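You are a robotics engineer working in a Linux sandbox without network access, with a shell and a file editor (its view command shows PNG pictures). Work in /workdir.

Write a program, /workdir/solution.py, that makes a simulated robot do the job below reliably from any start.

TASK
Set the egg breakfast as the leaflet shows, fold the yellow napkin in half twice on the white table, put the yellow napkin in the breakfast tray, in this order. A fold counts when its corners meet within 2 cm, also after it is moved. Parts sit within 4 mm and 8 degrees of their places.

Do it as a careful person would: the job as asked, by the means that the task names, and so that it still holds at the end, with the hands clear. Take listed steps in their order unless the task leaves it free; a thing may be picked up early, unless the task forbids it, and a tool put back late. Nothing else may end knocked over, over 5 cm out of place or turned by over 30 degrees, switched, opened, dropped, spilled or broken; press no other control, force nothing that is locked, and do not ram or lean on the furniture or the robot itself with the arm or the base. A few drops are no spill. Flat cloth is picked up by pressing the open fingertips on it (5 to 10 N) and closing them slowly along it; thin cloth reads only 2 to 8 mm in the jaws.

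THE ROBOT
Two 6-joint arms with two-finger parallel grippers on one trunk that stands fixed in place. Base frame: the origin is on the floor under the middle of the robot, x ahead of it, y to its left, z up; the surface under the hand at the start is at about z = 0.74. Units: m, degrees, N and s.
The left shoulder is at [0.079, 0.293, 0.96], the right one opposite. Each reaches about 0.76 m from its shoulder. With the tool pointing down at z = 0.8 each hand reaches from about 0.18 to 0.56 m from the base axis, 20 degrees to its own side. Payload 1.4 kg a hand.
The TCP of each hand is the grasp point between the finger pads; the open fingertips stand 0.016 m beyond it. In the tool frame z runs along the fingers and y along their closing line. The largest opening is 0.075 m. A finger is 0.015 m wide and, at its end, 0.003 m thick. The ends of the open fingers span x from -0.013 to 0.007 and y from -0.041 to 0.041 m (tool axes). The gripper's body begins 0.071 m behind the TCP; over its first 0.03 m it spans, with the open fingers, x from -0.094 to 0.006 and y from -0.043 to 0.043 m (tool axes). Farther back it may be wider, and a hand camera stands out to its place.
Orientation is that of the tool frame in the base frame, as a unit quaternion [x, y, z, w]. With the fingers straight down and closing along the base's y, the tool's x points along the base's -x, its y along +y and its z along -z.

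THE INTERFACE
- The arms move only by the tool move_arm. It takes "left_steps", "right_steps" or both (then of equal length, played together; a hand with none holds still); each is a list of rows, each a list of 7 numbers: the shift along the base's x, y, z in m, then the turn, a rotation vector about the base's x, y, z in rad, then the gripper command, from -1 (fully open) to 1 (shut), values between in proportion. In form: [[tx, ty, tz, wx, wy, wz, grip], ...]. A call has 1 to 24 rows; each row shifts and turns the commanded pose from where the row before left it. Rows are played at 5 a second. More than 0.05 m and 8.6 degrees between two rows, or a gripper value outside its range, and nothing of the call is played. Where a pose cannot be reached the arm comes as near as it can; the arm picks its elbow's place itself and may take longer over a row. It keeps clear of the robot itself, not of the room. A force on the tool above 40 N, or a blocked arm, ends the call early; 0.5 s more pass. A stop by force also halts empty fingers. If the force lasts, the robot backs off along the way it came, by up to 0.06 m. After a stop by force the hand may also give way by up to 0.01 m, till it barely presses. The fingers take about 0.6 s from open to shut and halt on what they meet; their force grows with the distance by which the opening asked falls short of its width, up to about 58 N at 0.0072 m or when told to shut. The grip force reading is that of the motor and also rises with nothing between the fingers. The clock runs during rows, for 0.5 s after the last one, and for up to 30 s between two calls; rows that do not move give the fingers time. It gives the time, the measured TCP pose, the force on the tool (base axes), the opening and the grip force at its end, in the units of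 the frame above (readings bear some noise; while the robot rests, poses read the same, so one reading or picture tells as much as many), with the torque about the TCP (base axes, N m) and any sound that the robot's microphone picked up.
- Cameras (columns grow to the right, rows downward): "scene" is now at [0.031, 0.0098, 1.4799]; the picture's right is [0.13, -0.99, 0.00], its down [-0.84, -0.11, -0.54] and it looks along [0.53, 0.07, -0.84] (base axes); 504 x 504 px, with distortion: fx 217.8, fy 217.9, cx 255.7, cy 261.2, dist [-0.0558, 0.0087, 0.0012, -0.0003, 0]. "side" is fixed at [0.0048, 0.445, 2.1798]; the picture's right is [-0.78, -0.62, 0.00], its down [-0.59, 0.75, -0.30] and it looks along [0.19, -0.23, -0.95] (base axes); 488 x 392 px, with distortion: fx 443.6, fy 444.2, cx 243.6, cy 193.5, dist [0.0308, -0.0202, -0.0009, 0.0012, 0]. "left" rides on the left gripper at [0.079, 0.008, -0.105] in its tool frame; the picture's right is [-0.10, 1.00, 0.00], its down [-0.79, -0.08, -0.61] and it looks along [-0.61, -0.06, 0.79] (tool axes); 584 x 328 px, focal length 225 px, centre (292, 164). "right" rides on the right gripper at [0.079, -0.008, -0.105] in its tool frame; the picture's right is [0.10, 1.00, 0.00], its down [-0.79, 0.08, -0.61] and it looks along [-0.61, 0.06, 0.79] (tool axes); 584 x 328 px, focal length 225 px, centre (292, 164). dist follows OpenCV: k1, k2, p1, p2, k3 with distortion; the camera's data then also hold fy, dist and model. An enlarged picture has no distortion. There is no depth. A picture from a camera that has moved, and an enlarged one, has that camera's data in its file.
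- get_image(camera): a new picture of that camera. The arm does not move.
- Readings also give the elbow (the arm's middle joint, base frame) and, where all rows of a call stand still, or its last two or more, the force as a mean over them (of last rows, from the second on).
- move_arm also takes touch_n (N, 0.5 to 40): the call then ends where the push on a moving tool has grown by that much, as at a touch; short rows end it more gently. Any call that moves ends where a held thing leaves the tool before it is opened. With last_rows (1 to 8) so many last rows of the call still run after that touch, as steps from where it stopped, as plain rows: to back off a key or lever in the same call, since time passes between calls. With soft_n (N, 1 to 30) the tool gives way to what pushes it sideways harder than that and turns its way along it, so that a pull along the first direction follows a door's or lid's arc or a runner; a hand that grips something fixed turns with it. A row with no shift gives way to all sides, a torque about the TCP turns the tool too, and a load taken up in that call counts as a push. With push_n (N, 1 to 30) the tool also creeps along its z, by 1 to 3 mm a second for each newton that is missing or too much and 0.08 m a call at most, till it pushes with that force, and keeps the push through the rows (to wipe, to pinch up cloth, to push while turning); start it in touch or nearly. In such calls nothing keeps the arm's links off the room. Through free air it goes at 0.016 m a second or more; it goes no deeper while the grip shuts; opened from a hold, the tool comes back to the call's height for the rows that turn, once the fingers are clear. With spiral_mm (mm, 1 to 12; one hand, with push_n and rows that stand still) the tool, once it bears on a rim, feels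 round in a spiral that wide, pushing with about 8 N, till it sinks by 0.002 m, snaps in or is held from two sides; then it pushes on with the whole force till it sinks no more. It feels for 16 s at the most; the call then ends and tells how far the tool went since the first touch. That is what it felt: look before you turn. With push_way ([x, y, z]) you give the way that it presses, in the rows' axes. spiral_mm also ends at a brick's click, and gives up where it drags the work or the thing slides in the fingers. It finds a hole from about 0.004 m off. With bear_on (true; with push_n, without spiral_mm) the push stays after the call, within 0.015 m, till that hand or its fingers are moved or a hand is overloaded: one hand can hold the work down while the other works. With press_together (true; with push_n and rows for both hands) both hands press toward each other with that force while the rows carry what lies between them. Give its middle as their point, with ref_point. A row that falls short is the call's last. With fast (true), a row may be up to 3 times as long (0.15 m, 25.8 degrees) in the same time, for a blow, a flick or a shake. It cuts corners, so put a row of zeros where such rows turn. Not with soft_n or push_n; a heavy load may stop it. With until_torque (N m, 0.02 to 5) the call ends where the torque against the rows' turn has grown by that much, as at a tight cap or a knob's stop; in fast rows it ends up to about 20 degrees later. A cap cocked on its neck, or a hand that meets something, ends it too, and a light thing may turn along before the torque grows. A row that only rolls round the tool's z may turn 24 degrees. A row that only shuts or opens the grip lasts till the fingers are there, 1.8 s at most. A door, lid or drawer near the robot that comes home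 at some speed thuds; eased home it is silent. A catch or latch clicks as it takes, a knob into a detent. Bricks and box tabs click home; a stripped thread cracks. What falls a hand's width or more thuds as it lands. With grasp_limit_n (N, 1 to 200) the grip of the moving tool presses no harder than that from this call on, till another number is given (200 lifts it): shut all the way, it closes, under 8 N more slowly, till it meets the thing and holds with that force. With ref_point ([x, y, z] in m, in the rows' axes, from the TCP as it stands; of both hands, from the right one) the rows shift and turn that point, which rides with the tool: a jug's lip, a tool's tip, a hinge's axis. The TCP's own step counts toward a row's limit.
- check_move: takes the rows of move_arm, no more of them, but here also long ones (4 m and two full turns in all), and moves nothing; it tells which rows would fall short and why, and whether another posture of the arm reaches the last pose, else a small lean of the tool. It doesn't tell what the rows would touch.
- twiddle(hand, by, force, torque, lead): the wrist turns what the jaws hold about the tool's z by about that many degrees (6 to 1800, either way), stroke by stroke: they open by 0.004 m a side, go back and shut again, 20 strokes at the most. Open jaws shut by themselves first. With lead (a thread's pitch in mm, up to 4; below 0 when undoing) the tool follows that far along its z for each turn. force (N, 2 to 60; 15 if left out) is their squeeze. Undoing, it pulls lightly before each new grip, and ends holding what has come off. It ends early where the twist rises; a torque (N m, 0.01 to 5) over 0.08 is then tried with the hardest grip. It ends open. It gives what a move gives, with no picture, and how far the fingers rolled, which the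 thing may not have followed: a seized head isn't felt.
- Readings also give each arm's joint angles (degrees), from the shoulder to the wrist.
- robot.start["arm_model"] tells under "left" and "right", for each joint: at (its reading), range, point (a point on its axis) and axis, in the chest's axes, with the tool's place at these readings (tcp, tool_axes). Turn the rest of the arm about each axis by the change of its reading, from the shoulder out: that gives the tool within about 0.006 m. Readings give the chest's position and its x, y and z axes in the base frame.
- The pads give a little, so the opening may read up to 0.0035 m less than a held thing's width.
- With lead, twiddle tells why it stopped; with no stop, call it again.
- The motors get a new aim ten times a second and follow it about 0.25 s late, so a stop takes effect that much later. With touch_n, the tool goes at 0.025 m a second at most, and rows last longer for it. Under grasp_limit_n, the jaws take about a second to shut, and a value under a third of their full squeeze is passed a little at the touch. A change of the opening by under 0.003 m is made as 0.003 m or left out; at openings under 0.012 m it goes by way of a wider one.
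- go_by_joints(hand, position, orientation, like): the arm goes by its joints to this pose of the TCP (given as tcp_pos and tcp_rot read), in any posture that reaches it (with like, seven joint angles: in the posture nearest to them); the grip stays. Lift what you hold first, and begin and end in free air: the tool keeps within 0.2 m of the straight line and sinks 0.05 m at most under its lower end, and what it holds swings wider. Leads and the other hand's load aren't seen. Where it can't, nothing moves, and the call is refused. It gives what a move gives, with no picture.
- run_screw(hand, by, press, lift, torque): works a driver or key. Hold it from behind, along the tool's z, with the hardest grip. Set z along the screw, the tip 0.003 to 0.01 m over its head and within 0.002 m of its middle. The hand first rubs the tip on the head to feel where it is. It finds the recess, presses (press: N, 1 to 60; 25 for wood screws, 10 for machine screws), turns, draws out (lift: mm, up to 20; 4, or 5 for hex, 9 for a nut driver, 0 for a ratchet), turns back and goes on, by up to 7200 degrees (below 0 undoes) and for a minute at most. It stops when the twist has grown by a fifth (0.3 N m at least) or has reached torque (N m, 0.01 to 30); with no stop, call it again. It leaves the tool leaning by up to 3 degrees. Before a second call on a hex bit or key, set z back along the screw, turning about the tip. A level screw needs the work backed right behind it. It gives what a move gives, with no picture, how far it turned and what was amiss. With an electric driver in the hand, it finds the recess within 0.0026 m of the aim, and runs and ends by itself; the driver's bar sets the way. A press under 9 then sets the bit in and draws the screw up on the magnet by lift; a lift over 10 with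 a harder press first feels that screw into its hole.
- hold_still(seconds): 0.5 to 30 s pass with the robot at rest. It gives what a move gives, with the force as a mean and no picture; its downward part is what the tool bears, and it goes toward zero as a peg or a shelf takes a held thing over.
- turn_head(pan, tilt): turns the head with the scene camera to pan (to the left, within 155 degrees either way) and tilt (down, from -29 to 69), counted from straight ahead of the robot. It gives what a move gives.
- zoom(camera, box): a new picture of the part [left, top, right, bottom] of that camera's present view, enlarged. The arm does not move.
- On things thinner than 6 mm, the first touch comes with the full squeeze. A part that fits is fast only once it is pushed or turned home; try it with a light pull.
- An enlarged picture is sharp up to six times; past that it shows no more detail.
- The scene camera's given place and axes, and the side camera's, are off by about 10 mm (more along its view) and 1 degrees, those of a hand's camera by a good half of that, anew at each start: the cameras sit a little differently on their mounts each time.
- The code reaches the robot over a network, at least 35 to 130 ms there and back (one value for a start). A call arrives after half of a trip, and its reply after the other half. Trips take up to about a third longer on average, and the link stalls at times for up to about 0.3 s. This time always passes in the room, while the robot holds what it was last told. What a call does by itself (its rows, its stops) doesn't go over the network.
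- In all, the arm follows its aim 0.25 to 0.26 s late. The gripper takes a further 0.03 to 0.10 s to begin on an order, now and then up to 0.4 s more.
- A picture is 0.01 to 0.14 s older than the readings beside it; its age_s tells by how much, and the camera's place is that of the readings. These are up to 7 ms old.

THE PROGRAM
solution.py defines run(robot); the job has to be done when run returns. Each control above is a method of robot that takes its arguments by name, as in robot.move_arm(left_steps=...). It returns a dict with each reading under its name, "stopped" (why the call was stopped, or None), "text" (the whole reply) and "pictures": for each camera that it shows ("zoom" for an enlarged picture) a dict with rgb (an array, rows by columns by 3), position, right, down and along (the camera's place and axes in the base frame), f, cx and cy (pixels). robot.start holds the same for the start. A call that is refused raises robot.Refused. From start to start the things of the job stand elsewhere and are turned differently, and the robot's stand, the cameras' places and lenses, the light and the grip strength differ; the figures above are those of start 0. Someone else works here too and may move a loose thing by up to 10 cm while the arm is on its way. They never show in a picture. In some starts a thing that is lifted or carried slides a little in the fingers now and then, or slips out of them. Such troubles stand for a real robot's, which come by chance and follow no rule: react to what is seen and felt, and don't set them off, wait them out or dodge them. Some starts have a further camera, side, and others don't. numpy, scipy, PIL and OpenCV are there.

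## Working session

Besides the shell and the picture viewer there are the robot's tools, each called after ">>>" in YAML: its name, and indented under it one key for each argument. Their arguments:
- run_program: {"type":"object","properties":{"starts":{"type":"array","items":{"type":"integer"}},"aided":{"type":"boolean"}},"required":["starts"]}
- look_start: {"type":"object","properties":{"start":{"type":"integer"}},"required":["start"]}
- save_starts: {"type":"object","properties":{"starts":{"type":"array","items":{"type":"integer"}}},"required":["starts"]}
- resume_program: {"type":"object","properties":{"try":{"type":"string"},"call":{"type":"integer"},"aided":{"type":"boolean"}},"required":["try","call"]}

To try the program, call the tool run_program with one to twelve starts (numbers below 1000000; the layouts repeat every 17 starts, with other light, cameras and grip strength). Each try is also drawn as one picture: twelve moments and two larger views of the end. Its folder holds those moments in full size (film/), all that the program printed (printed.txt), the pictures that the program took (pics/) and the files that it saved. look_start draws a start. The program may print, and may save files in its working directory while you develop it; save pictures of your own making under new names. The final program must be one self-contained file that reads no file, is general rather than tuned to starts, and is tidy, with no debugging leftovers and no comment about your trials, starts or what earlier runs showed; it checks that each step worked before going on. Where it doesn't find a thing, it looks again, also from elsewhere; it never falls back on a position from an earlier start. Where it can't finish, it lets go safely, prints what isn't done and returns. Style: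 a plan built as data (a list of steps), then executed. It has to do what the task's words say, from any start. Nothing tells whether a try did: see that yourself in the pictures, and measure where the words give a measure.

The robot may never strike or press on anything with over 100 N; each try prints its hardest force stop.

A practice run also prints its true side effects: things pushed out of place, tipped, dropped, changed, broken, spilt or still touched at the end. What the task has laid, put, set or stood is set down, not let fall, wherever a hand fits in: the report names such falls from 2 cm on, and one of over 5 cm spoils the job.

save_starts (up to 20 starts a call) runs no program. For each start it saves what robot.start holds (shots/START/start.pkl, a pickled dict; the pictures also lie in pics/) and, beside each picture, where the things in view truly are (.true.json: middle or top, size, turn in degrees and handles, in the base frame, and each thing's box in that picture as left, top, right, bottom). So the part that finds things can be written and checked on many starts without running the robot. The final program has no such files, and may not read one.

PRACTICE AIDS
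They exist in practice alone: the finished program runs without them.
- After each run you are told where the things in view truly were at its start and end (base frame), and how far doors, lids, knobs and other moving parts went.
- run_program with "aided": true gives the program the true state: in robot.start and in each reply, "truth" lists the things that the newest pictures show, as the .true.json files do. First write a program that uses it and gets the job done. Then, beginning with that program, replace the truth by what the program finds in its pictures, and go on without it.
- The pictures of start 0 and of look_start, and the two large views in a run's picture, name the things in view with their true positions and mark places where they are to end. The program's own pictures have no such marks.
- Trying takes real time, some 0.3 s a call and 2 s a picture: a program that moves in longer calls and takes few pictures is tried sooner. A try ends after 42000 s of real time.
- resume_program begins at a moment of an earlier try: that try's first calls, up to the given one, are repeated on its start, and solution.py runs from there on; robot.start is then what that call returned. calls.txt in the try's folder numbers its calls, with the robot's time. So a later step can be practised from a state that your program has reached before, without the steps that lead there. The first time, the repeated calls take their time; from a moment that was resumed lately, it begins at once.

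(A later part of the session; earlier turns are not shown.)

```bash
cd /workdir && cat src/p5_belief.py && cat src/x_cone.py | head -90 && cat tmp/lg.sh
```

```text
# ---------------------------------------------------------------- calibration

class Belief:
    """A Kalman filter over the tray's pose and the errors of the cameras' mounts and of the arms."""
    SCENE, TRAY = slice(0, 6), slice(6, 9)
    JOINTS, MOUNT = {'left': slice(9, 24), 'right': slice(30, 45)}, {'left': slice(24, 30), 'right': slice(45, 51)}

    def __init__(self, body):
        self.body = body
        joints, sag = np.radians([0.8, 1, 1, 2, 2, 2]), np.radians([0.4, 0.6, 0.3])
        base, mount = np.r_[[4 * MM] * 3, [0.3 * DEG] * 3], np.r_[3 * MM, 3 * MM, 6 * MM, [0.35 * DEG] * 3]
        scene = np.r_[7 * MM, 7 * MM, 15 * MM, [0.8 * DEG] * 3]
        self.P = np.diag(np.r_[scene, np.zeros(3), np.tile(np.r_[joints, sag, base, mount], 2)] ** 2)
        self.x = np.zeros(len(self.P))

    @property
    def tray(self):
        return self.tray_at(self.x)

    def tray_at(self, x):
        east, north, turn = x[self.TRAY]
        return pose([east, north, TABLE], rot(turn * Z))

    def put_tray(self, T, shift=8 * MM, turn=3 * DEG):
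        """Forgets where the tray was, and takes T as the new guess."""
        self.x[self.TRAY] = T[0, 3], T[1, 3], heading(T[:, 0])
        self.P[self.TRAY], self.P[:, self.TRAY] = 0, 0
        self.P[self.TRAY, self.TRAY] = np.diag([shift, shift, turn]) ** 2

    def mount(self, arm, x):
        return arm.mount @ nudge(x[self.MOUNT[arm.side]], np.zeros(3))

    def camera(self, arm, x):
        """The true pose of an arm's camera or, with no arm, of the scene camera."""
        if arm is None:
            return Picture.placed(self.body.lenses['scene']) @ nudge(x[self.SCENE], np.zeros(3))
        return arm.true(arm.q, x[self.JOINTS[arm.side]]) @ self.mount(arm, x)

    def look(self, arm=None, around=None):
        """A picture with its true pose: the whole view, or one enlarged to hold the points `around`."""
        name = arm.side if arm else 'scene'
        lens, camera = self.body.lenses[name], self.camera(arm, self.x)
        picture = self.body.picture(name, None if around is None else frame(lens, apply(inv(camera), around)))
        if arm:
            arm.q = arm.inverse(picture.pose @ inv(arm.mount))
        picture.pose = self.camera(arm, self.x)
        if arm:
            fingers = Fingers(arm.gap)
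            for part in fingers.both(fingers.HULL) + fingers.both(fingers.ROOT):
                picture.block(apply(arm.pose, part), 4 * picture.f / lens['f'])
        return picture

    def observe(self, pictures, shape, relative, slack, within, pivot=None, least=0.3):
        """Fits a shape whose pose in the camera's frame is relative(x), and learns from a good fit."""
        camera = pictures[0].pose
        T = camera @ relative(self.x)
        pivot = T[:3, 3] if pivot is None else pivot
        steps = 1e-5 * np.eye(len(self.x))
        H = np.array([motion(camera @ relative(self.x + step) @ inv(T), pivot) for step in steps]).T / 1e-5
        S = H @ self.P @ H.T + slack
        fit = Fit(shape, pictures, T, S, within, pivot)
        if fit.support < least or fit.count < 20 or fit.strain > 60:
            return None
        gain = self.P @ H.T @ np.linalg.inv(S)
        self.x += gain @ fit.x
        self.P -= gain @ (S - fit.covariance) @ gain.T
        for arm in self.body.arms:
            arm.errors = self.x[self.JOINTS[arm.side]].copy()
        return fit

    def see_tray(self, arm, pictures, within):
        """Learns from pictures of the tray, and corrects their poses by it."""
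        slack = spread(1.2 * MM, 0.25 * DEG) if arm else spread(0.6 * MM, 0.15 * DEG)
        fit = self.observe(pictures, TRAY, lambda x: inv(self.camera(arm, x)) @ self.tray_at(x), slack, within)
        if fit:
            for picture in pictures:
                picture.pose = self.tray @ inv(fit.pose) @ picture.pose
        return fit

    def see_fingers(self, arm, picture):
        """Learns from the fingers' outline how the hand's camera is mounted."""
        blocked, picture.blocked = picture.blocked, np.zeros_like(picture.blocked)
        fit = self.observe([picture], Fingers(arm.gap), lambda x: inv(self.mount(arm, x)),
                           spread(0.3 * MM, 0.1 * DEG), 8 * MM)
        picture.pose, picture.blocked = self.camera(arm, self.x), blocked
        return fit


def frame(lens, points):
    """The box of a camera's picture, in its own proportions, that holds points of the camera's frame."""
    size = np.array(lens['rgb'].shape[1::-1], float)
    pixels = points[:, :2] / np.maximum(points[:, 2:], 0.02) * lens['f'] + [lens['cx'], lens['cy']]
    low, high = np.clip(pixels.min(0), 0, size), np.clip(pixels.max(0), 0, size)
    half = size * max(((high - low) / size).max(), 1 / 6) / 2
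    middle = np.clip((low + high) / 2, half, size - half)
    return np.r_[middle - half, middle + half]
def flatv(v): return np.r_[v[:2],0]
def trail(centre,gyration,path):
    """centre and turn of a sheet that a fingertip draws along the path"""
    r=(path[0]-centre)[:2]; turn=0; out=[]
    for a,b in zip(path,path[1:]):
        u=(b-a)[:2]; w=(r[0]*u[1]-r[1]*u[0])/(gyration**2+r@r); turn+=w
        r=np.array([r[0]*np.cos(w)-r[1]*np.sin(w),r[0]*np.sin(w)+r[1]*np.cos(w)]); out.append(turn)
    return np.array(out)
def plan_drag(c,Q,goal,turn,spots):
    """Q: outline, Q[0] the leading corner"""
    centre=Q.mean(0); g=np.linspace(.05,.95,10); pts=np.array([Q[0]+s*(Q[1]-Q[0])+t*(Q[3]-Q[0]) for s in g for t in g]); gy=np.linalg.norm(pts-centre,axis=1).mean(); best=None
    s=np.linspace(0,1,25)[:,None]
    for p in spots:
      for bulge in (0,-.08,.08,-.16,.16,-.24):
        w=turn
        for _ in range(2):
            q=goal+rot(w*Z)@(p-Q[0]); path=p+s*(q-p)+4*s*(1-s)*bulge*np.cross(q-p,Z); ws=trail(centre,gy,path); w=ws[-1]
        J=((w-turn)/(4*DEG))**2+(bulge/.12)**2+(max(0,path[:,1].max()-c.left+.013)/.002)**2+(max(0,max(c.near+.02,.265)-path[:,0].min())/.005)**2+(max(0,.06-(p-centre)@unit(q-p)*(norm(q-p)<.2)-.06*(norm(q-p)>=.2))/.03)**2+(max(0,np.linalg.norm(path-[.06,.3,TABLE],axis=1).max()-.48)/.02)**2
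        if best is None or J<best[0]: best=J,path,w,bulge
    return best
def drag(c,a,path,force=8):
    body=c.body; by=flatv(path[-1]-path[0]); P=lambda T,i,z=0:(shifted(T,flatv(path[i]-path[0])+z*Z),4*MM)
    T=solve(c,a,np.r_[path[0][:2],TABLE],pointing(0),(15,15,90),also=[lambda T:P(T,-1),lambda T:P(T,12),lambda T:P(T,-1,.06),lambda T:P(T,0,.05)],room=12*MM); why=a.why
    c.travel({a:shifted(T,.06*Z)},{a:0.}); low=shifted(T,.022*Z); body.move({a:a.line(low,.07)},rest=1); body.settle({a:low},1.*MM,2)
    T=shifted(T,getattr(a,'touch',0)*Z); press(body,{a:T},force); s0=st(a); p0=a.pose[:3,3]
    a.touch=apply(a.pose,END)[2]-TABLE; T=shifted(T,(a.pose[2,3]-T[2,3])*Z)
    d=np.r_[0,np.cumsum(np.linalg.norm(np.diff(path,axis=0),axis=1))]; e=eased(d[-1],.06)*d[-1]; pts=np.array([np.interp(e,d,k) for k in (path-path[0]).T]).T; aims=[]; last=np.zeros(3)
    for p in pts:
        a.push=-force*Z+.4*force*unit(flatv(p-last)); last=p; aims.append(a.aim_at(shifted(T,flatv(p))))
    mid=[]
    for part in np.array_split(np.array(aims+aims[-1:]*2),1+len(aims)//14):
        body.play({a:list(part)}); mid.append(st(a))
    body.robot.say('dragged',why,s0,mid,'touch',mm(a.touch),'wanted',mm(by[:2]),'got',mm((a.pose[:3,3]-p0)[:2]))
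    a.touch=apply(a.pose,END)[2]-TABLE
    a.push=np.zeros(3); U=shifted(T,a.pose[:3,3]-T[:3,3]); body.move({a:[shifted(U,z*Z) for z in (.001,.004,.01,.025,.045,.06)]},free=False)
def outline(K,n):
    """the ideal outline after n folds, leading corner first, anticlockwise"""
    if n==0: return K[[2,3,0,1]]
    if n==1:
        S,F=K[[2,3]].mean(0),K[[0,1]].mean(0); w=.172*np.cross(Z,unit(flatv(F-S))); return np.array([S,F,F+w,S+w])
def bring(c,a,Q,goal_x,edge_heading,n):
    Q=np.c_[Q[:,:2],np.full(4,TABLE)]; e,f=unit(Q[1]-Q[0]),unit(Q[3]-Q[0]); turn=wrap(edge_heading*DEG-heading(e))
    spots=[Q[0]+s*e+t*f for s in((.05,.08,.11,.14) if n==0 else (.045,.06,.08)) for t in(np.arange(.03,.32,.02) if n==0 else (.025,.04,.06))]
    J,path,w,b=plan_drag(c,Q,np.array([goal_x,c.left+.032,TABLE]),turn,spots)
    c.body.robot.say('plan',f'J{J:.1f} turn {turn/DEG:.0f} {w/DEG:.0f} bulge {b}',mm(path[0]-Q[0]),mm(path[0]),mm(path[-1])); drag(c,a,path)
    return apply(pose(path[-1],rot(w*Z))@pose(-path[0]),Q)
def take(c,a,corner,bisector,depth=.032):
    t=a.touch-1.5*MM; h=np.clip(bisector,-65,-45); way=level((h+bisector)/2*DEG); depth=min(depth,(corner[1]-c.left-.004)/-way[1]); tip=np.r_[(corner+depth*way)[:2],TABLE+t+3*MM]
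    T=solve(c,a,tip,flat(h,25),(15,25,10),also=[lambda T:(jaw(shifted(T,[0,.045,-.028]),.06),.06),lambda T:(jaw(shifted(T,[0,.045,.026]),.06),.06)]); why=a.why
    back=-unit(flatv(T[:3,2])); K=lambda out,z:jaw(shifted(T,out*MM*back+z*MM*Z),.06)
    c.travel({a:K(50,30)},{a:.06}); c.body.move(along({a:[a.target,K(50,-25)]},.08),rest=1); c.body.settle({a:K(50,-25)},1.5*MM,2); eyes(c,[a],0)
    follow(c,{a:[K(15,-25),K(11,-8),K(5,2),K(0,4)]},.05,'scooped'); eyes(c,[a],0)
    T=shifted(T,4*MM*Z); shut_on(c,a,T,5); c.body.robot.say('taken',why,st(a),'tip-corner',mm(apply(a.pose,END)-corner)); eyes(c,[a],0)
    if a.gap<.3*MM or a.gap>12*MM: raise Trouble('no grip')
    return T
def cone(c,a,A,target,beta,k,z1,alpha,slack,lead=1.3,speed=.09,looks=(6,9,11)):
    robot=c.body.robot; T0=a.target; G=apply(a.pose,END); B=target(); e=unit(flatv(A-B)); f=np.cross(e,Z); b=beta*DEG
    along_,inward=(A-G)@e,(G-A)@f; floor=TABLE+a.touch-1.5*MM; G=np.r_[G[:2],floor]
    R0=T0[:3,:3]; level0=flat(heading(R0[:,2])/DEG,0); R1=rot(alpha*DEG*f)@level0; last=T0; keys=[]
    end=lambda B:np.r_[(B+(along_+slack)*e+inward*f)[:2],floor]
    E=E0=end(B); robot.say('cone','along',mm(along_),'inward',mm(inward),'yaw',round(heading(f)/DEG))
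    for i in range(1,13):
        ph=i*np.pi/12; u=i/12; M=(G+E0)/2; r=norm(G-E0)/2; rho=r*(1-k*np.sin(ph))
        p=M+rho*(np.sin(ph)*np.cos(b)*f+np.cos(ph)*e+np.sin(ph)*np.sin(b)*Z)+(E-E0)*(1 if i>10 else .6); p[2]=max(p[2],floor+z1)
        R=blend(pose(rotation=R0),pose(rotation=R1),min(1,u*lead))[:3,:3]
        last=solve(c,a,p,R,(15,25,20),start=last,room=10*MM); keys.append(last)
        if i in looks or i==12:
            follow(c,{a:keys},speed,f'arc {i}',rest=i==12); keys=[]; c.shots(f'arc {i}')
            if i>8: eyes(c,[a],0); E=E0+np.clip(end(target())-E0,-.04,.04)*(not FAKE)
    return e
def let(c,a,way,opening=.022):
    T=a.target; c.body.grip(a,opening,2); eyes(c,[a],0); back=-T[:3,2]
    follow(c,{a:[solve(c,a,apply(T,END)+by,T[:3,:3],(15,15,15),opening) for by in (.02*back+.008*way,.04*back+.015*Z+.012*way,.05*back+.07*Z)]},.05,'let go',rest=2); eyes(c,[a],0)
def carry(c,a,corner,bisector,side=.172):
    robot=c.body.robot; tray=c.belief.tray; bed=apply(tray,[0,-.057,.006]); T0=a.target; G=apply(a.pose,END); inset=(G-corner)@level(bisector*DEG)
    h=min((wrap(heading(tray[:3,0])+(45+90*k)*DEG) for k in range(4)),key=lambda h:abs(h+45*DEG)); d=level(h); length=side*2**.5-inset
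    bed=bed+(a.touch-1.5*MM)*Z; far=bed+side*.707*d; hh=heading(T0[:3,2])/DEG-bisector+h/DEG; last=T0; keys=[]
    def go(W,label,speed=.09):
        nonlocal last; keys=[]
        for P,p in W: last=solve(c,a,P,flat(hh,p),(15,25,15),start=last,room=12*MM); keys.append(last)
        follow(c,{a:keys},speed,label,rest=1); c.shots(label); eyes(c,[a],0)
    top=far-.05*d+(length+.03)*Z
    go([(G+.04*Z+.005*d,27),(G+.13*Z+.04*d,35),(G+(length+.03)*Z+.11*d,45)],'lifted')
    go([((G+.11*d)*[.5,.5,0]+top*[.5,.5,1],45),(top,45)],'over',.12)
    go([(far-.055*d+(length-.03)*Z,45),(far-.1*d+(length-.075)*Z,45)],'touched',.07)
    go([(far-.17*d+.065*Z,45),(far-(length-.008)*d+.022*Z,55),(far-(length-.004)*d+.012*Z,65)],'laid',.07)
    let(c,a,-d*0)
    robot.say('bed',mm(bed),'stack wanted',mm(bed-side*.707*d))
#!/bin/bash
# lg.sh run starts...
r=$1; shift
for s in "$@"; do echo "== $s"; grep -v " lag \|joints allow" runs/${r}_start$s/log.txt | sed "s/  */ /g; s/'//g; s/ r=[0-9]*//" | grep -v "${V:-zzzz}" | cut -c1-${W:-200}; done
```

```bash
cd /workdir; ls; ls src tmp; wc -l src/*.py; cat build.sh
```

```text
build.sh
lab
mont.py
pics
runs
shots
solution.py
src
start0
tmp
src:
dev.py
e1.py
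e10.py
e11.py
e12.py
e13.py
e14.py
e15.py
e16.py
e17.py
e2.py
e3.py
e4.py
e5.py
e6.py
e7.py
e8.py
e9.py
exp_base.py
kin.py
off.py
p1_math.py
p2_vision.py
p3_shapes.py
p4_robot.py
p5_belief.py
p7_cell.py
vis0.py
x_cloth.py
x_cone.py
x_face.py
x_flap.py
x_two.py

tmp:
a.py
a.txt
b.py
b.txt
bat.py
bat2.py
bat3.py
c.py
cal.pkl
close.pkl
cor.py
ext.py
ext2.py
fake.py
feas.py
feas2.py
feas3.py
fing.pkl
fing.py
g.py
g2.py
g3.py
guard.pkl
guard.py
guard2.py
guard3.py
h.py
k.py
kp.py
lg.sh
log.pkl
log.txt
m.png
m2.png
sf.py
sf2.py
sp.py
tab.py
traypics.pkl
v.py
z.py
zz.py
    34 src/dev.py
    25 src/e1.py
    21 src/e10.py
    51 src/e11.py
    38 src/e12.py
    17 src/e13.py
    18 src/e14.py
    19 src/e15.py
    14 src/e16.py
    22 src/e17.py
    22 src/e2.py
    31 src/e3.py
    23 src/e4.py
    23 src/e5.py
    22 src/e6.py
    22 src/e7.py
    52 src/e8.py
    34 src/e9.py
    52 src/exp_base.py
    32 src/kin.py
    78 src/off.py
   118 src/p1_math.py
   159 src/p2_vision.py
   146 src/p3_shapes.py
   252 src/p4_robot.py
    97 src/p5_belief.py
    87 src/p7_cell.py
    78 src/vis0.py
   120 src/x_cloth.py
    88 src/x_cone.py
   105 src/x_face.py
    30 src/x_flap.py
   107 src/x_two.py
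  2037 total
#!/bin/bash
cd /workdir
if [ -z "$1" ]; then cat src/p[0-9]*.py > solution.py; else cat src/p[0-9]*.py src/dev.py "$@" > solution.py; fi
python3 - <<'P'
import ast,collections
t=ast.parse(open('solution.py').read()); n=collections.Counter()
for s in t.body:
    if isinstance(s,(ast.FunctionDef,ast.ClassDef)): n[s.name]+=1
    elif isinstance(s,ast.Assign):
        for x in s.targets:
            for y in ast.walk(x):
                if isinstance(y,ast.Name) and isinstance(y.ctx,ast.Store): n[y.id]+=1
print('duplicates:',[k for k,v in n.items() if v>1])
P
wc -l solution.py
```

```bash
cd /workdir; cat src/p1_math.py src/p4_robot.py
```

```text
"""Sets the egg breakfast, folds the napkin twice and lays it in the tray.

Everything is found by fitting the outlines of known shapes to camera pictures.  Poses are 4 x 4
matrices in the base frame; lengths are metres and angles radians, unless a name says degrees.
"""
import cv2
import numpy as np
from scipy.ndimage import maximum_filter, uniform_filter1d
from scipy.spatial.transform import Rotation

MM = 1e-3
DEG = np.pi / 180
TABLE = 0.74
X, Y, Z = np.eye(3)


class Trouble(Exception):
    """A step didn't go as planned."""


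# ---------------------------------------------------------------- geometry

def unit(v):
    v = np.asarray(v, float)
    return v / (np.linalg.norm(v, axis=-1, keepdims=True) + 1e-12)


def norm(v):
    return float(np.linalg.norm(v))


def wrap(angle):
    return (angle + np.pi) % (2 * np.pi) - np.pi


def heading(v):
    return float(np.arctan2(v[1], v[0]))


def rot(vector):
    return cv2.Rodrigues(np.asarray(vector, float))[0]


def rotvec(matrix):
    return Rotation.from_matrix(matrix[:3, :3]).as_rotvec()


def pose(position=(0, 0, 0), rotation=None):
    T = np.eye(4)
    T[:3, 3] = position
    if rotation is not None:
        T[:3, :3] = rotation
    return T


def inv(T):
    return pose(-T[:3, :3].T @ T[:3, 3], T[:3, :3].T)


def apply(T, points):
    return np.asarray(points) @ T[:3, :3].T + T[:3, 3]


def shifted(T, by):
    return pose(T[:3, 3] + by, T[:3, :3])


def nudge(x, pivot):
    """The motion that turns by x[3:] about the pivot and then shifts by x[:3]."""
    R = rot(x[3:])
    return pose(pivot + x[:3] - R @ pivot, R)


def motion(T, pivot):
    """The inverse of nudge."""
    return np.r_[apply(T, pivot) - pivot, rotvec(T)]


def blend(A, B, share):
    return nudge(share * motion(B @ inv(A), A[:3, 3]), A[:3, 3]) @ A


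def spread(shift, turn):
    """The covariance of a pose from its standard deviations."""
    return np.diag(np.r_[np.ones(3) * shift, np.ones(3) * turn] ** 2)


def pointing(yaw, tilt=0.0, lean=0.0):
    """A tool rotation: fingers down, tipped towards the heading yaw by tilt and to its left by lean."""
    return rot(yaw * Z) @ rot(lean * X) @ rot(-tilt * Y) @ np.diag([-1.0, 1.0, -1.0])


def segment(a, b, n):
    """Points along a straight edge, each with the step to the next."""
    a, b = np.asarray(a, float), np.asarray(b, float)
    return np.c_[a + (np.arange(n)[:, None] + 0.5) / n * (b - a), np.tile((b - a) / n, (n, 1))]


def circle(centre, radius, n):
    """Points and steps round a level circle, anticlockwise."""
    a = np.arange(n) * 2 * np.pi / n
    c, s = np.cos(a), np.sin(a)
    return np.c_[centre + radius * np.c_[c, s, 0 * a], a[1] * radius * np.c_[-s, c, 0 * a]]


def backwards(edges):
    return edges * [1, 1, 1, -1, -1, -1]



def box(x0, x1, y0, y1, z0=TABLE, z1=TABLE):
    return np.array([[x, y, z] for x in (x0, x1) for y in (y0, y1) for z in (z0, z1)])


def outside(points, low, high):
    """The signed distances of points from a box."""
    d = np.maximum(low - points, points - high)
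    return np.linalg.norm(np.maximum(d, 0), axis=-1) + np.minimum(d.max(-1), 0)

# ---------------------------------------------------------------- the robot

OPEN = 75 * MM
TIP = 16 * MM * Z


class Arm:
    """One arm's kinematics and readings, and the aim that its soft joints need to reach a pose."""
    UPPER, FORE, WRIST, HAND = 0.264, np.array([0.245, 0, 0.06]), 0.074, np.array([0.044, 0, 0.1664])
    FLANGE = np.array([[0, 0, 1.0], [0, 1, 0], [-1, 0, 0]])
    LOW, HIGH = np.radians([[-140, -85, 24, -86, -86, -115], [140, 114, 165, 86, 86, 115]])
    FRICTION = np.radians([0.3, 0.85, 0.6, 0.5, 0.35, 0.4])
    STIFFNESS = np.array([80, 80, 80, 10, 10, 10])
    SHELL = MM * np.array([[-44, 0, -125, 38], [86, -8, -114, 17], [60, -8, -110, 8], [35, -8, -105, 8]] +
                          [[x, y, -91, 20] for x in (-12, -44, -76) for y in (-36, 0, 36)])
    FINGER = MM * np.array([[5, 1.5, 14, 2], [-3, 1.5, 14, 2], [4, 3, 3, 3.5], [-12, 3, 4, 3.5], [2, 4, -10, 5],
                            [-12, 4, -10, 5], [-26, 4, -10, 5], [-1, 8, -26, 8], [-22, 8, -26, 8], [-42, 7, -27, 7],
                            [-5, 12, -48, 12], [-32, 12, -48, 12], [-62, 11, -49, 11], [-80, 11, -62, 11]])
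    BACKLASH = np.radians([0.18, 0, 0, 0.05, 0.07, 0.1])

    def __init__(self, side, start):
        self.side, self.sign = side, 1 if side == 'left' else -1
        self.base = np.array(start['chest position']) + [0.06, 0.3 * self.sign, 0]
        self.errors = np.zeros(15)
        self.read(start)
        self.aim, self.goal, self.way, self.opening = self.forward(self.q), self.q, np.zeros(6), OPEN
        self.push = np.zeros(3)
        self.lag = np.c_[np.zeros(6), self.FRICTION]
        self.doubt = np.array([np.diag([f, f / 4]) ** 2 for f in self.FRICTION])
        self.mount = inv(self.aim) @ Picture.placed(start['pictures'][side])

    def read(self, reply):
        turn = Rotation.from_quat(reply[self.side + '_tcp_rot']).as_matrix()
        self.q = self.inverse(pose(reply[self.side + '_tcp_pos'], turn))
        self.gap = reply[self.side + '_finger_gap']
        self.force = np.array(reply[self.side + '_wrist_force'])

    def links(self, q):
        """The places of the elbow, of the wrist's two joints and of its motor, and the tool's pose."""
        plane = rot(q[0] * Z)
        elbow = self.base + plane @ (0.02 * X + self.UPPER * rot(q[1] * Y) @ Z)
        knuckle = elbow + plane @ rot((q[1] + q[2] - np.pi / 2) * Y) @ self.FORE
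        hand = plane @ rot((q[1] + q[2] + q[3] - np.pi / 2) * Y)
        wrist = knuckle + self.WRIST * hand[:, 0]
        R = hand @ rot(q[4] * Z) @ rot(q[5] * X) @ self.FLANGE
        return elbow, knuckle, wrist, wrist + 0.065 * hand[:, 2], pose(wrist + R @ self.HAND, R)

    def forward(self, q):
        return self.links(q)[-1]

    def spheres(self, T, opening):
        """Centres and radii of spheres that make up the arm with its tool at T, the fingers last."""
        elbow, knuckle, wrist, motor, _ = self.links(self.inverse(T))
        shares = np.linspace(0, 1, 7)[:, None]
        crook = elbow + 0.3 * rot(0.5 * unit(np.cross(knuckle - elbow, elbow - self.base))) @ (knuckle - elbow)
        links = np.vstack([self.base + shares * (elbow - self.base), crook + shares * (knuckle - crook), wrist, motor])
        radii = np.array([60, 45, 40, 40, 40, 48, 55, 52, 46, 40, 40, 40, 42, 44, 42, 44]) * MM
        hand = np.vstack([self.SHELL * [1, -self.sign, 1, 1]] +
                         [(self.FINGER + [0, opening / 2, 0, 0]) * [1, side, 1, 1] for side in (-1, 1)])
        return np.vstack([links, apply(T, hand[:, :3])]), np.r_[radii, hand[:, 3]]

    def guard(self, T):
        """How far the arm stays from the room that the robot keeps free round its deck, mast and shoulder."""
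        centres, radii = self.spheres(T, OPEN)
        radii[[13, 17]] += 10 * MM
        radii[-2 * len(self.FINGER):] += 12 * MM
        centres, radii = centres[9:], radii[9:]
        deck = outside(centres, [-1, -0.427, 0.788], [0.16, 0.427, 0.848])
        mast = np.hypot(centres[:, 0] + 0.038, centres[:, 1]) - 0.02
        shoulder = np.linalg.norm(np.maximum(centres - self.base, [-1, -1, 0]), axis=1) - 0.056
        return float((np.min([deck, mast, shoulder], axis=0) - radii).min())

    def inverse(self, T):
        """The joint angles for a pose; beyond the arm's reach the elbow is under its limit."""
        wrist = apply(T, -self.HAND) - self.base
        swing = heading(wrist)
        M = rot(-swing * Z) @ T[:3, :3] @ self.FLANGE.T
        pitch = np.arctan2(-M[2, 0], M[0, 0])
        out = np.hypot(wrist[0], wrist[1]) - 0.02 - self.WRIST * np.cos(pitch)
        up = wrist[2] + self.WRIST * np.sin(pitch)
        fore = norm(self.FORE)
        cosine = (out ** 2 + up ** 2 - self.UPPER ** 2 - fore ** 2) / (2 * self.UPPER * fore)
        bend = np.arccos(max(cosine, -1)) if cosine < 1 else -np.sqrt(2 * cosine - 2)
        shoulder = np.arctan2(out, up) - np.arctan2(fore * np.sin(bend), self.UPPER + fore * np.cos(bend))
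        elbow = bend + np.arctan2(self.FORE[2], self.FORE[0])
        return np.array([swing, shoulder, elbow, wrap(pitch + np.pi / 2 - shoulder - elbow),
                         np.arcsin(np.clip(M[1, 0], -1, 1)), np.arctan2(-M[1, 2], M[1, 1])])

    def slip(self, q, errors):
        """How far the links stand from the motors' angles: by a fixed offset and by their weight."""
        upper, fore, hand = np.sin(q[1]), np.sin(q[1] + q[2] - 0.24), np.sin(q[1] + q[2] + q[3])
        return errors[:6] + np.r_[0, errors[6:9] * [upper + 0.6 * fore, fore + 0.4 * hand, hand], 0, 0]

    def true(self, q, errors):
        """Where the tool truly is at these motor angles, given the errors of the joints and the base."""
        return nudge(errors[9:], self.base) @ self.forward(q + self.slip(q, errors) - self.way * self.BACKLASH)

    @property
    def pose(self):
        return self.true(self.q, self.errors)

    @property
    def target(self):
        """The true pose that the tool was last sent to."""
        return self.true(self.goal, self.errors)

    def joints(self, T):
        """The motor angles that bring the tool truly to a pose."""
        q = self.inverse(inv(nudge(self.errors[9:], self.base)) @ T)
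        return q - self.slip(q - self.errors[:6], self.errors) + self.way * self.BACKLASH

    def margin(self, T):
        """How far the joints stay from their limits at a pose; below zero it is out of reach."""
        q = self.joints(T)
        return float(np.minimum(q - self.LOW, self.HIGH - q).min())

    def line(self, T, speed=0.12, start=None):
        """Poses, one for each row, that ease along the straight line to T."""
        start = self.target if start is None else start
        step = motion(T @ inv(start), start[:3, 3])
        return [blend(start, T, s) for s in eased(max(norm(step[:3]), 0.25 * norm(step[3:])), speed)]

    def sweep(self, T, speed=0.18, rise=0.0):
        """Poses that ease to T by an even turn of all joints, with the shoulder raised on the way."""
        a, b = self.inverse(self.target), self.inverse(T)
        length = max(norm(T[:3, 3] - self.target[:3, 3]), np.abs((b - a) * [0.45, 0.4, 0.35, 0.25, 0.25, 0.25]).max())
        return [self.forward(a + s * (b - a) - rise * (1 - (2 * s - 1) ** 4) * np.eye(6)[1])
                for s in eased(length + 0.6 * rise, speed)]

    def aim_at(self, T):
        """The pose to command: each joint is aimed past its goal by as much as it trails."""
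        step = self.joints(T) - self.goal
        self.way = np.where(np.abs(step) > 0.04 * DEG, np.sign(step), self.way)
        self.goal = np.where(np.abs(step) > 0.04 * DEG, self.joints(T), self.goal)
        return self.forward(self.goal + self.lag[:, 0] + self.way * self.lag[:, 1] + self.give(self.goal))

    def give(self, q):
        """How far the joints give way when the fingertips exert the push."""
        if not self.push.any():
            return np.zeros(6)
        tips = np.array([apply(self.forward(q + step), TIP) for step in 1e-5 * np.eye(7, 6)])
        return (tips[:6] - tips[6]) / 1e-5 @ self.push / self.STIFFNESS

    def learn(self, before):
        """Updates the joints' lags after a free move from the angles `before`."""
        trailing = self.inverse(self.aim) - self.q
        travel = norm(self.q - before)
        for j, way in enumerate(self.way):
            self.doubt[j] += np.diag([0.3, 0.15]) ** 2 * self.FRICTION[j] ** 2 * (0.05 + min(travel, 1))
            h = np.array([1, way])
            noise = 0.06 * DEG if way else self.FRICTION[j]
            gain = self.doubt[j] @ h / (h @ self.doubt[j] @ h + noise ** 2)
            self.lag[j] += gain * (trailing[j] - h @ self.lag[j])
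            self.doubt[j] -= np.outer(gain, h @ self.doubt[j])
        self.lag[:, 1] = np.clip(self.lag[:, 1], 0.3 * self.FRICTION, 2.5 * self.FRICTION)

    def lose_track(self):
        """Guesses the command after the robot has changed it by itself."""
        self.goal = self.q
        self.aim = self.forward(self.q + self.way * self.lag[:, 1])
        self.lag[:, 0] = 0
        self.doubt[:, 0, 0] += (2 * self.FRICTION) ** 2


def eased(length, speed):
    """The shares of a way that are done after each row, with a soft start and end."""
    n = max(1, int(np.ceil(5 * length / speed + min(2.0, length / (3 * MM)) - 1)))
    rates = np.minimum(np.minimum(np.arange(n) + 1, n - np.arange(n)), 2.5)
    return np.cumsum(rates) / rates.sum()


def grip_command(opening):
    return float(np.clip(1 - 2 * opening / OPEN, -1, 1))


class Body:
    """Both arms and the cameras."""

    def __init__(self, robot):
        self.robot = robot
        self.left, self.right = self.arms = [Arm(side, robot.start) for side in ('left', 'right')]
        self.lenses = dict(robot.start['pictures'])

    def call(self, control, **arguments):
        reply = getattr(self.robot, control)(**arguments)
        for arm in self.arms:
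            arm.read(reply)
        return reply

    def play(self, aims, openings=None, **options):
        """Commands the aims, a list of poses for each arm, row by row.  Returns the last reply."""
        rows = {arm: [] for arm in aims}
        for k in range(max(map(len, aims.values()))):
            steps = {}
            for arm, path in aims.items():
                aim = path[min(k, len(path) - 1)]
                steps[arm], arm.aim = motion(aim @ inv(arm.aim), arm.aim[:3, 3]), aim
                if openings and arm in openings:
                    arm.opening = openings[arm][min(k, len(openings[arm]) - 1)]
            parts = 1 + int(max(max(norm(s[:3]) / 0.049, norm(s[3:]) / (8.4 * DEG)) for s in steps.values()))
            for arm, step in steps.items():
                rows[arm] += [[*(step / parts).tolist(), grip_command(arm.opening)]] * parts
        count = len(next(iter(rows.values())))
        size = int(np.ceil(count / np.ceil(count / 24)))
        for k in range(0, count, size):
            reply = self.call('move_arm', **{arm.side + '_steps': r[k:k + size] for arm, r in rows.items()}, **options)
            short = "robot's body" in reply['text']
            if reply['stopped'] or short:
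                break
        if reply['stopped'] or short:
            for arm in aims:
                arm.lose_track()
        if short:
            raise Trouble('an arm came too near the robot itself')
        return reply

    def move(self, paths, openings=None, rest=0, free=True, **options):
        """Takes the tools along true poses.  Only a move through free air teaches the joints' lags."""
        before = {arm: arm.q for arm in paths}
        for arm, path in paths.items():
            if arm.margin(path[-1]) < -1.5 * DEG:
                raise Trouble(f'the {arm.side} arm cannot reach there')
        aims = {arm: [arm.aim_at(T) for T in path + path[-1:] * rest] for arm, path in paths.items()}
        reply = self.play(aims, openings, **options)
        if reply['stopped'] and free:
            raise Trouble('a move was stopped: ' + str(reply['stopped']))
        for arm in paths:
            if free:
                arm.learn(before[arm])
        return reply

    def settle(self, targets, within=0.6 * MM, tries=4):
        """Corrects the tools until they rest at their targets."""
        for _ in range(tries):
            off = {arm: T for arm, T in targets.items() if norm(arm.pose[:3, 3] - T[:3, 3]) > within}
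            if not off:
                break
            for arm in off:
                arm.goal = arm.q
            self.move({arm: [T] for arm, T in off.items()}, rest=1)

    def grip(self, arm, opening, rows=1, **options):
        """Changes the opening evenly over so many rows."""
        openings = np.linspace(min(arm.opening, OPEN), opening, rows + 1)[1:]
        return self.play({arm: [arm.aim] * rows}, {arm: openings}, **options)

    def picture(self, camera, box=None):
        """The camera's whole picture, or an enlarged part of it."""
        if box is None:
            return Picture(self.robot.get_image(camera=camera)['pictures'][camera])
        return Picture(self.robot.zoom(camera=camera, box=[int(round(v)) for v in box])['pictures']['zoom'])
```

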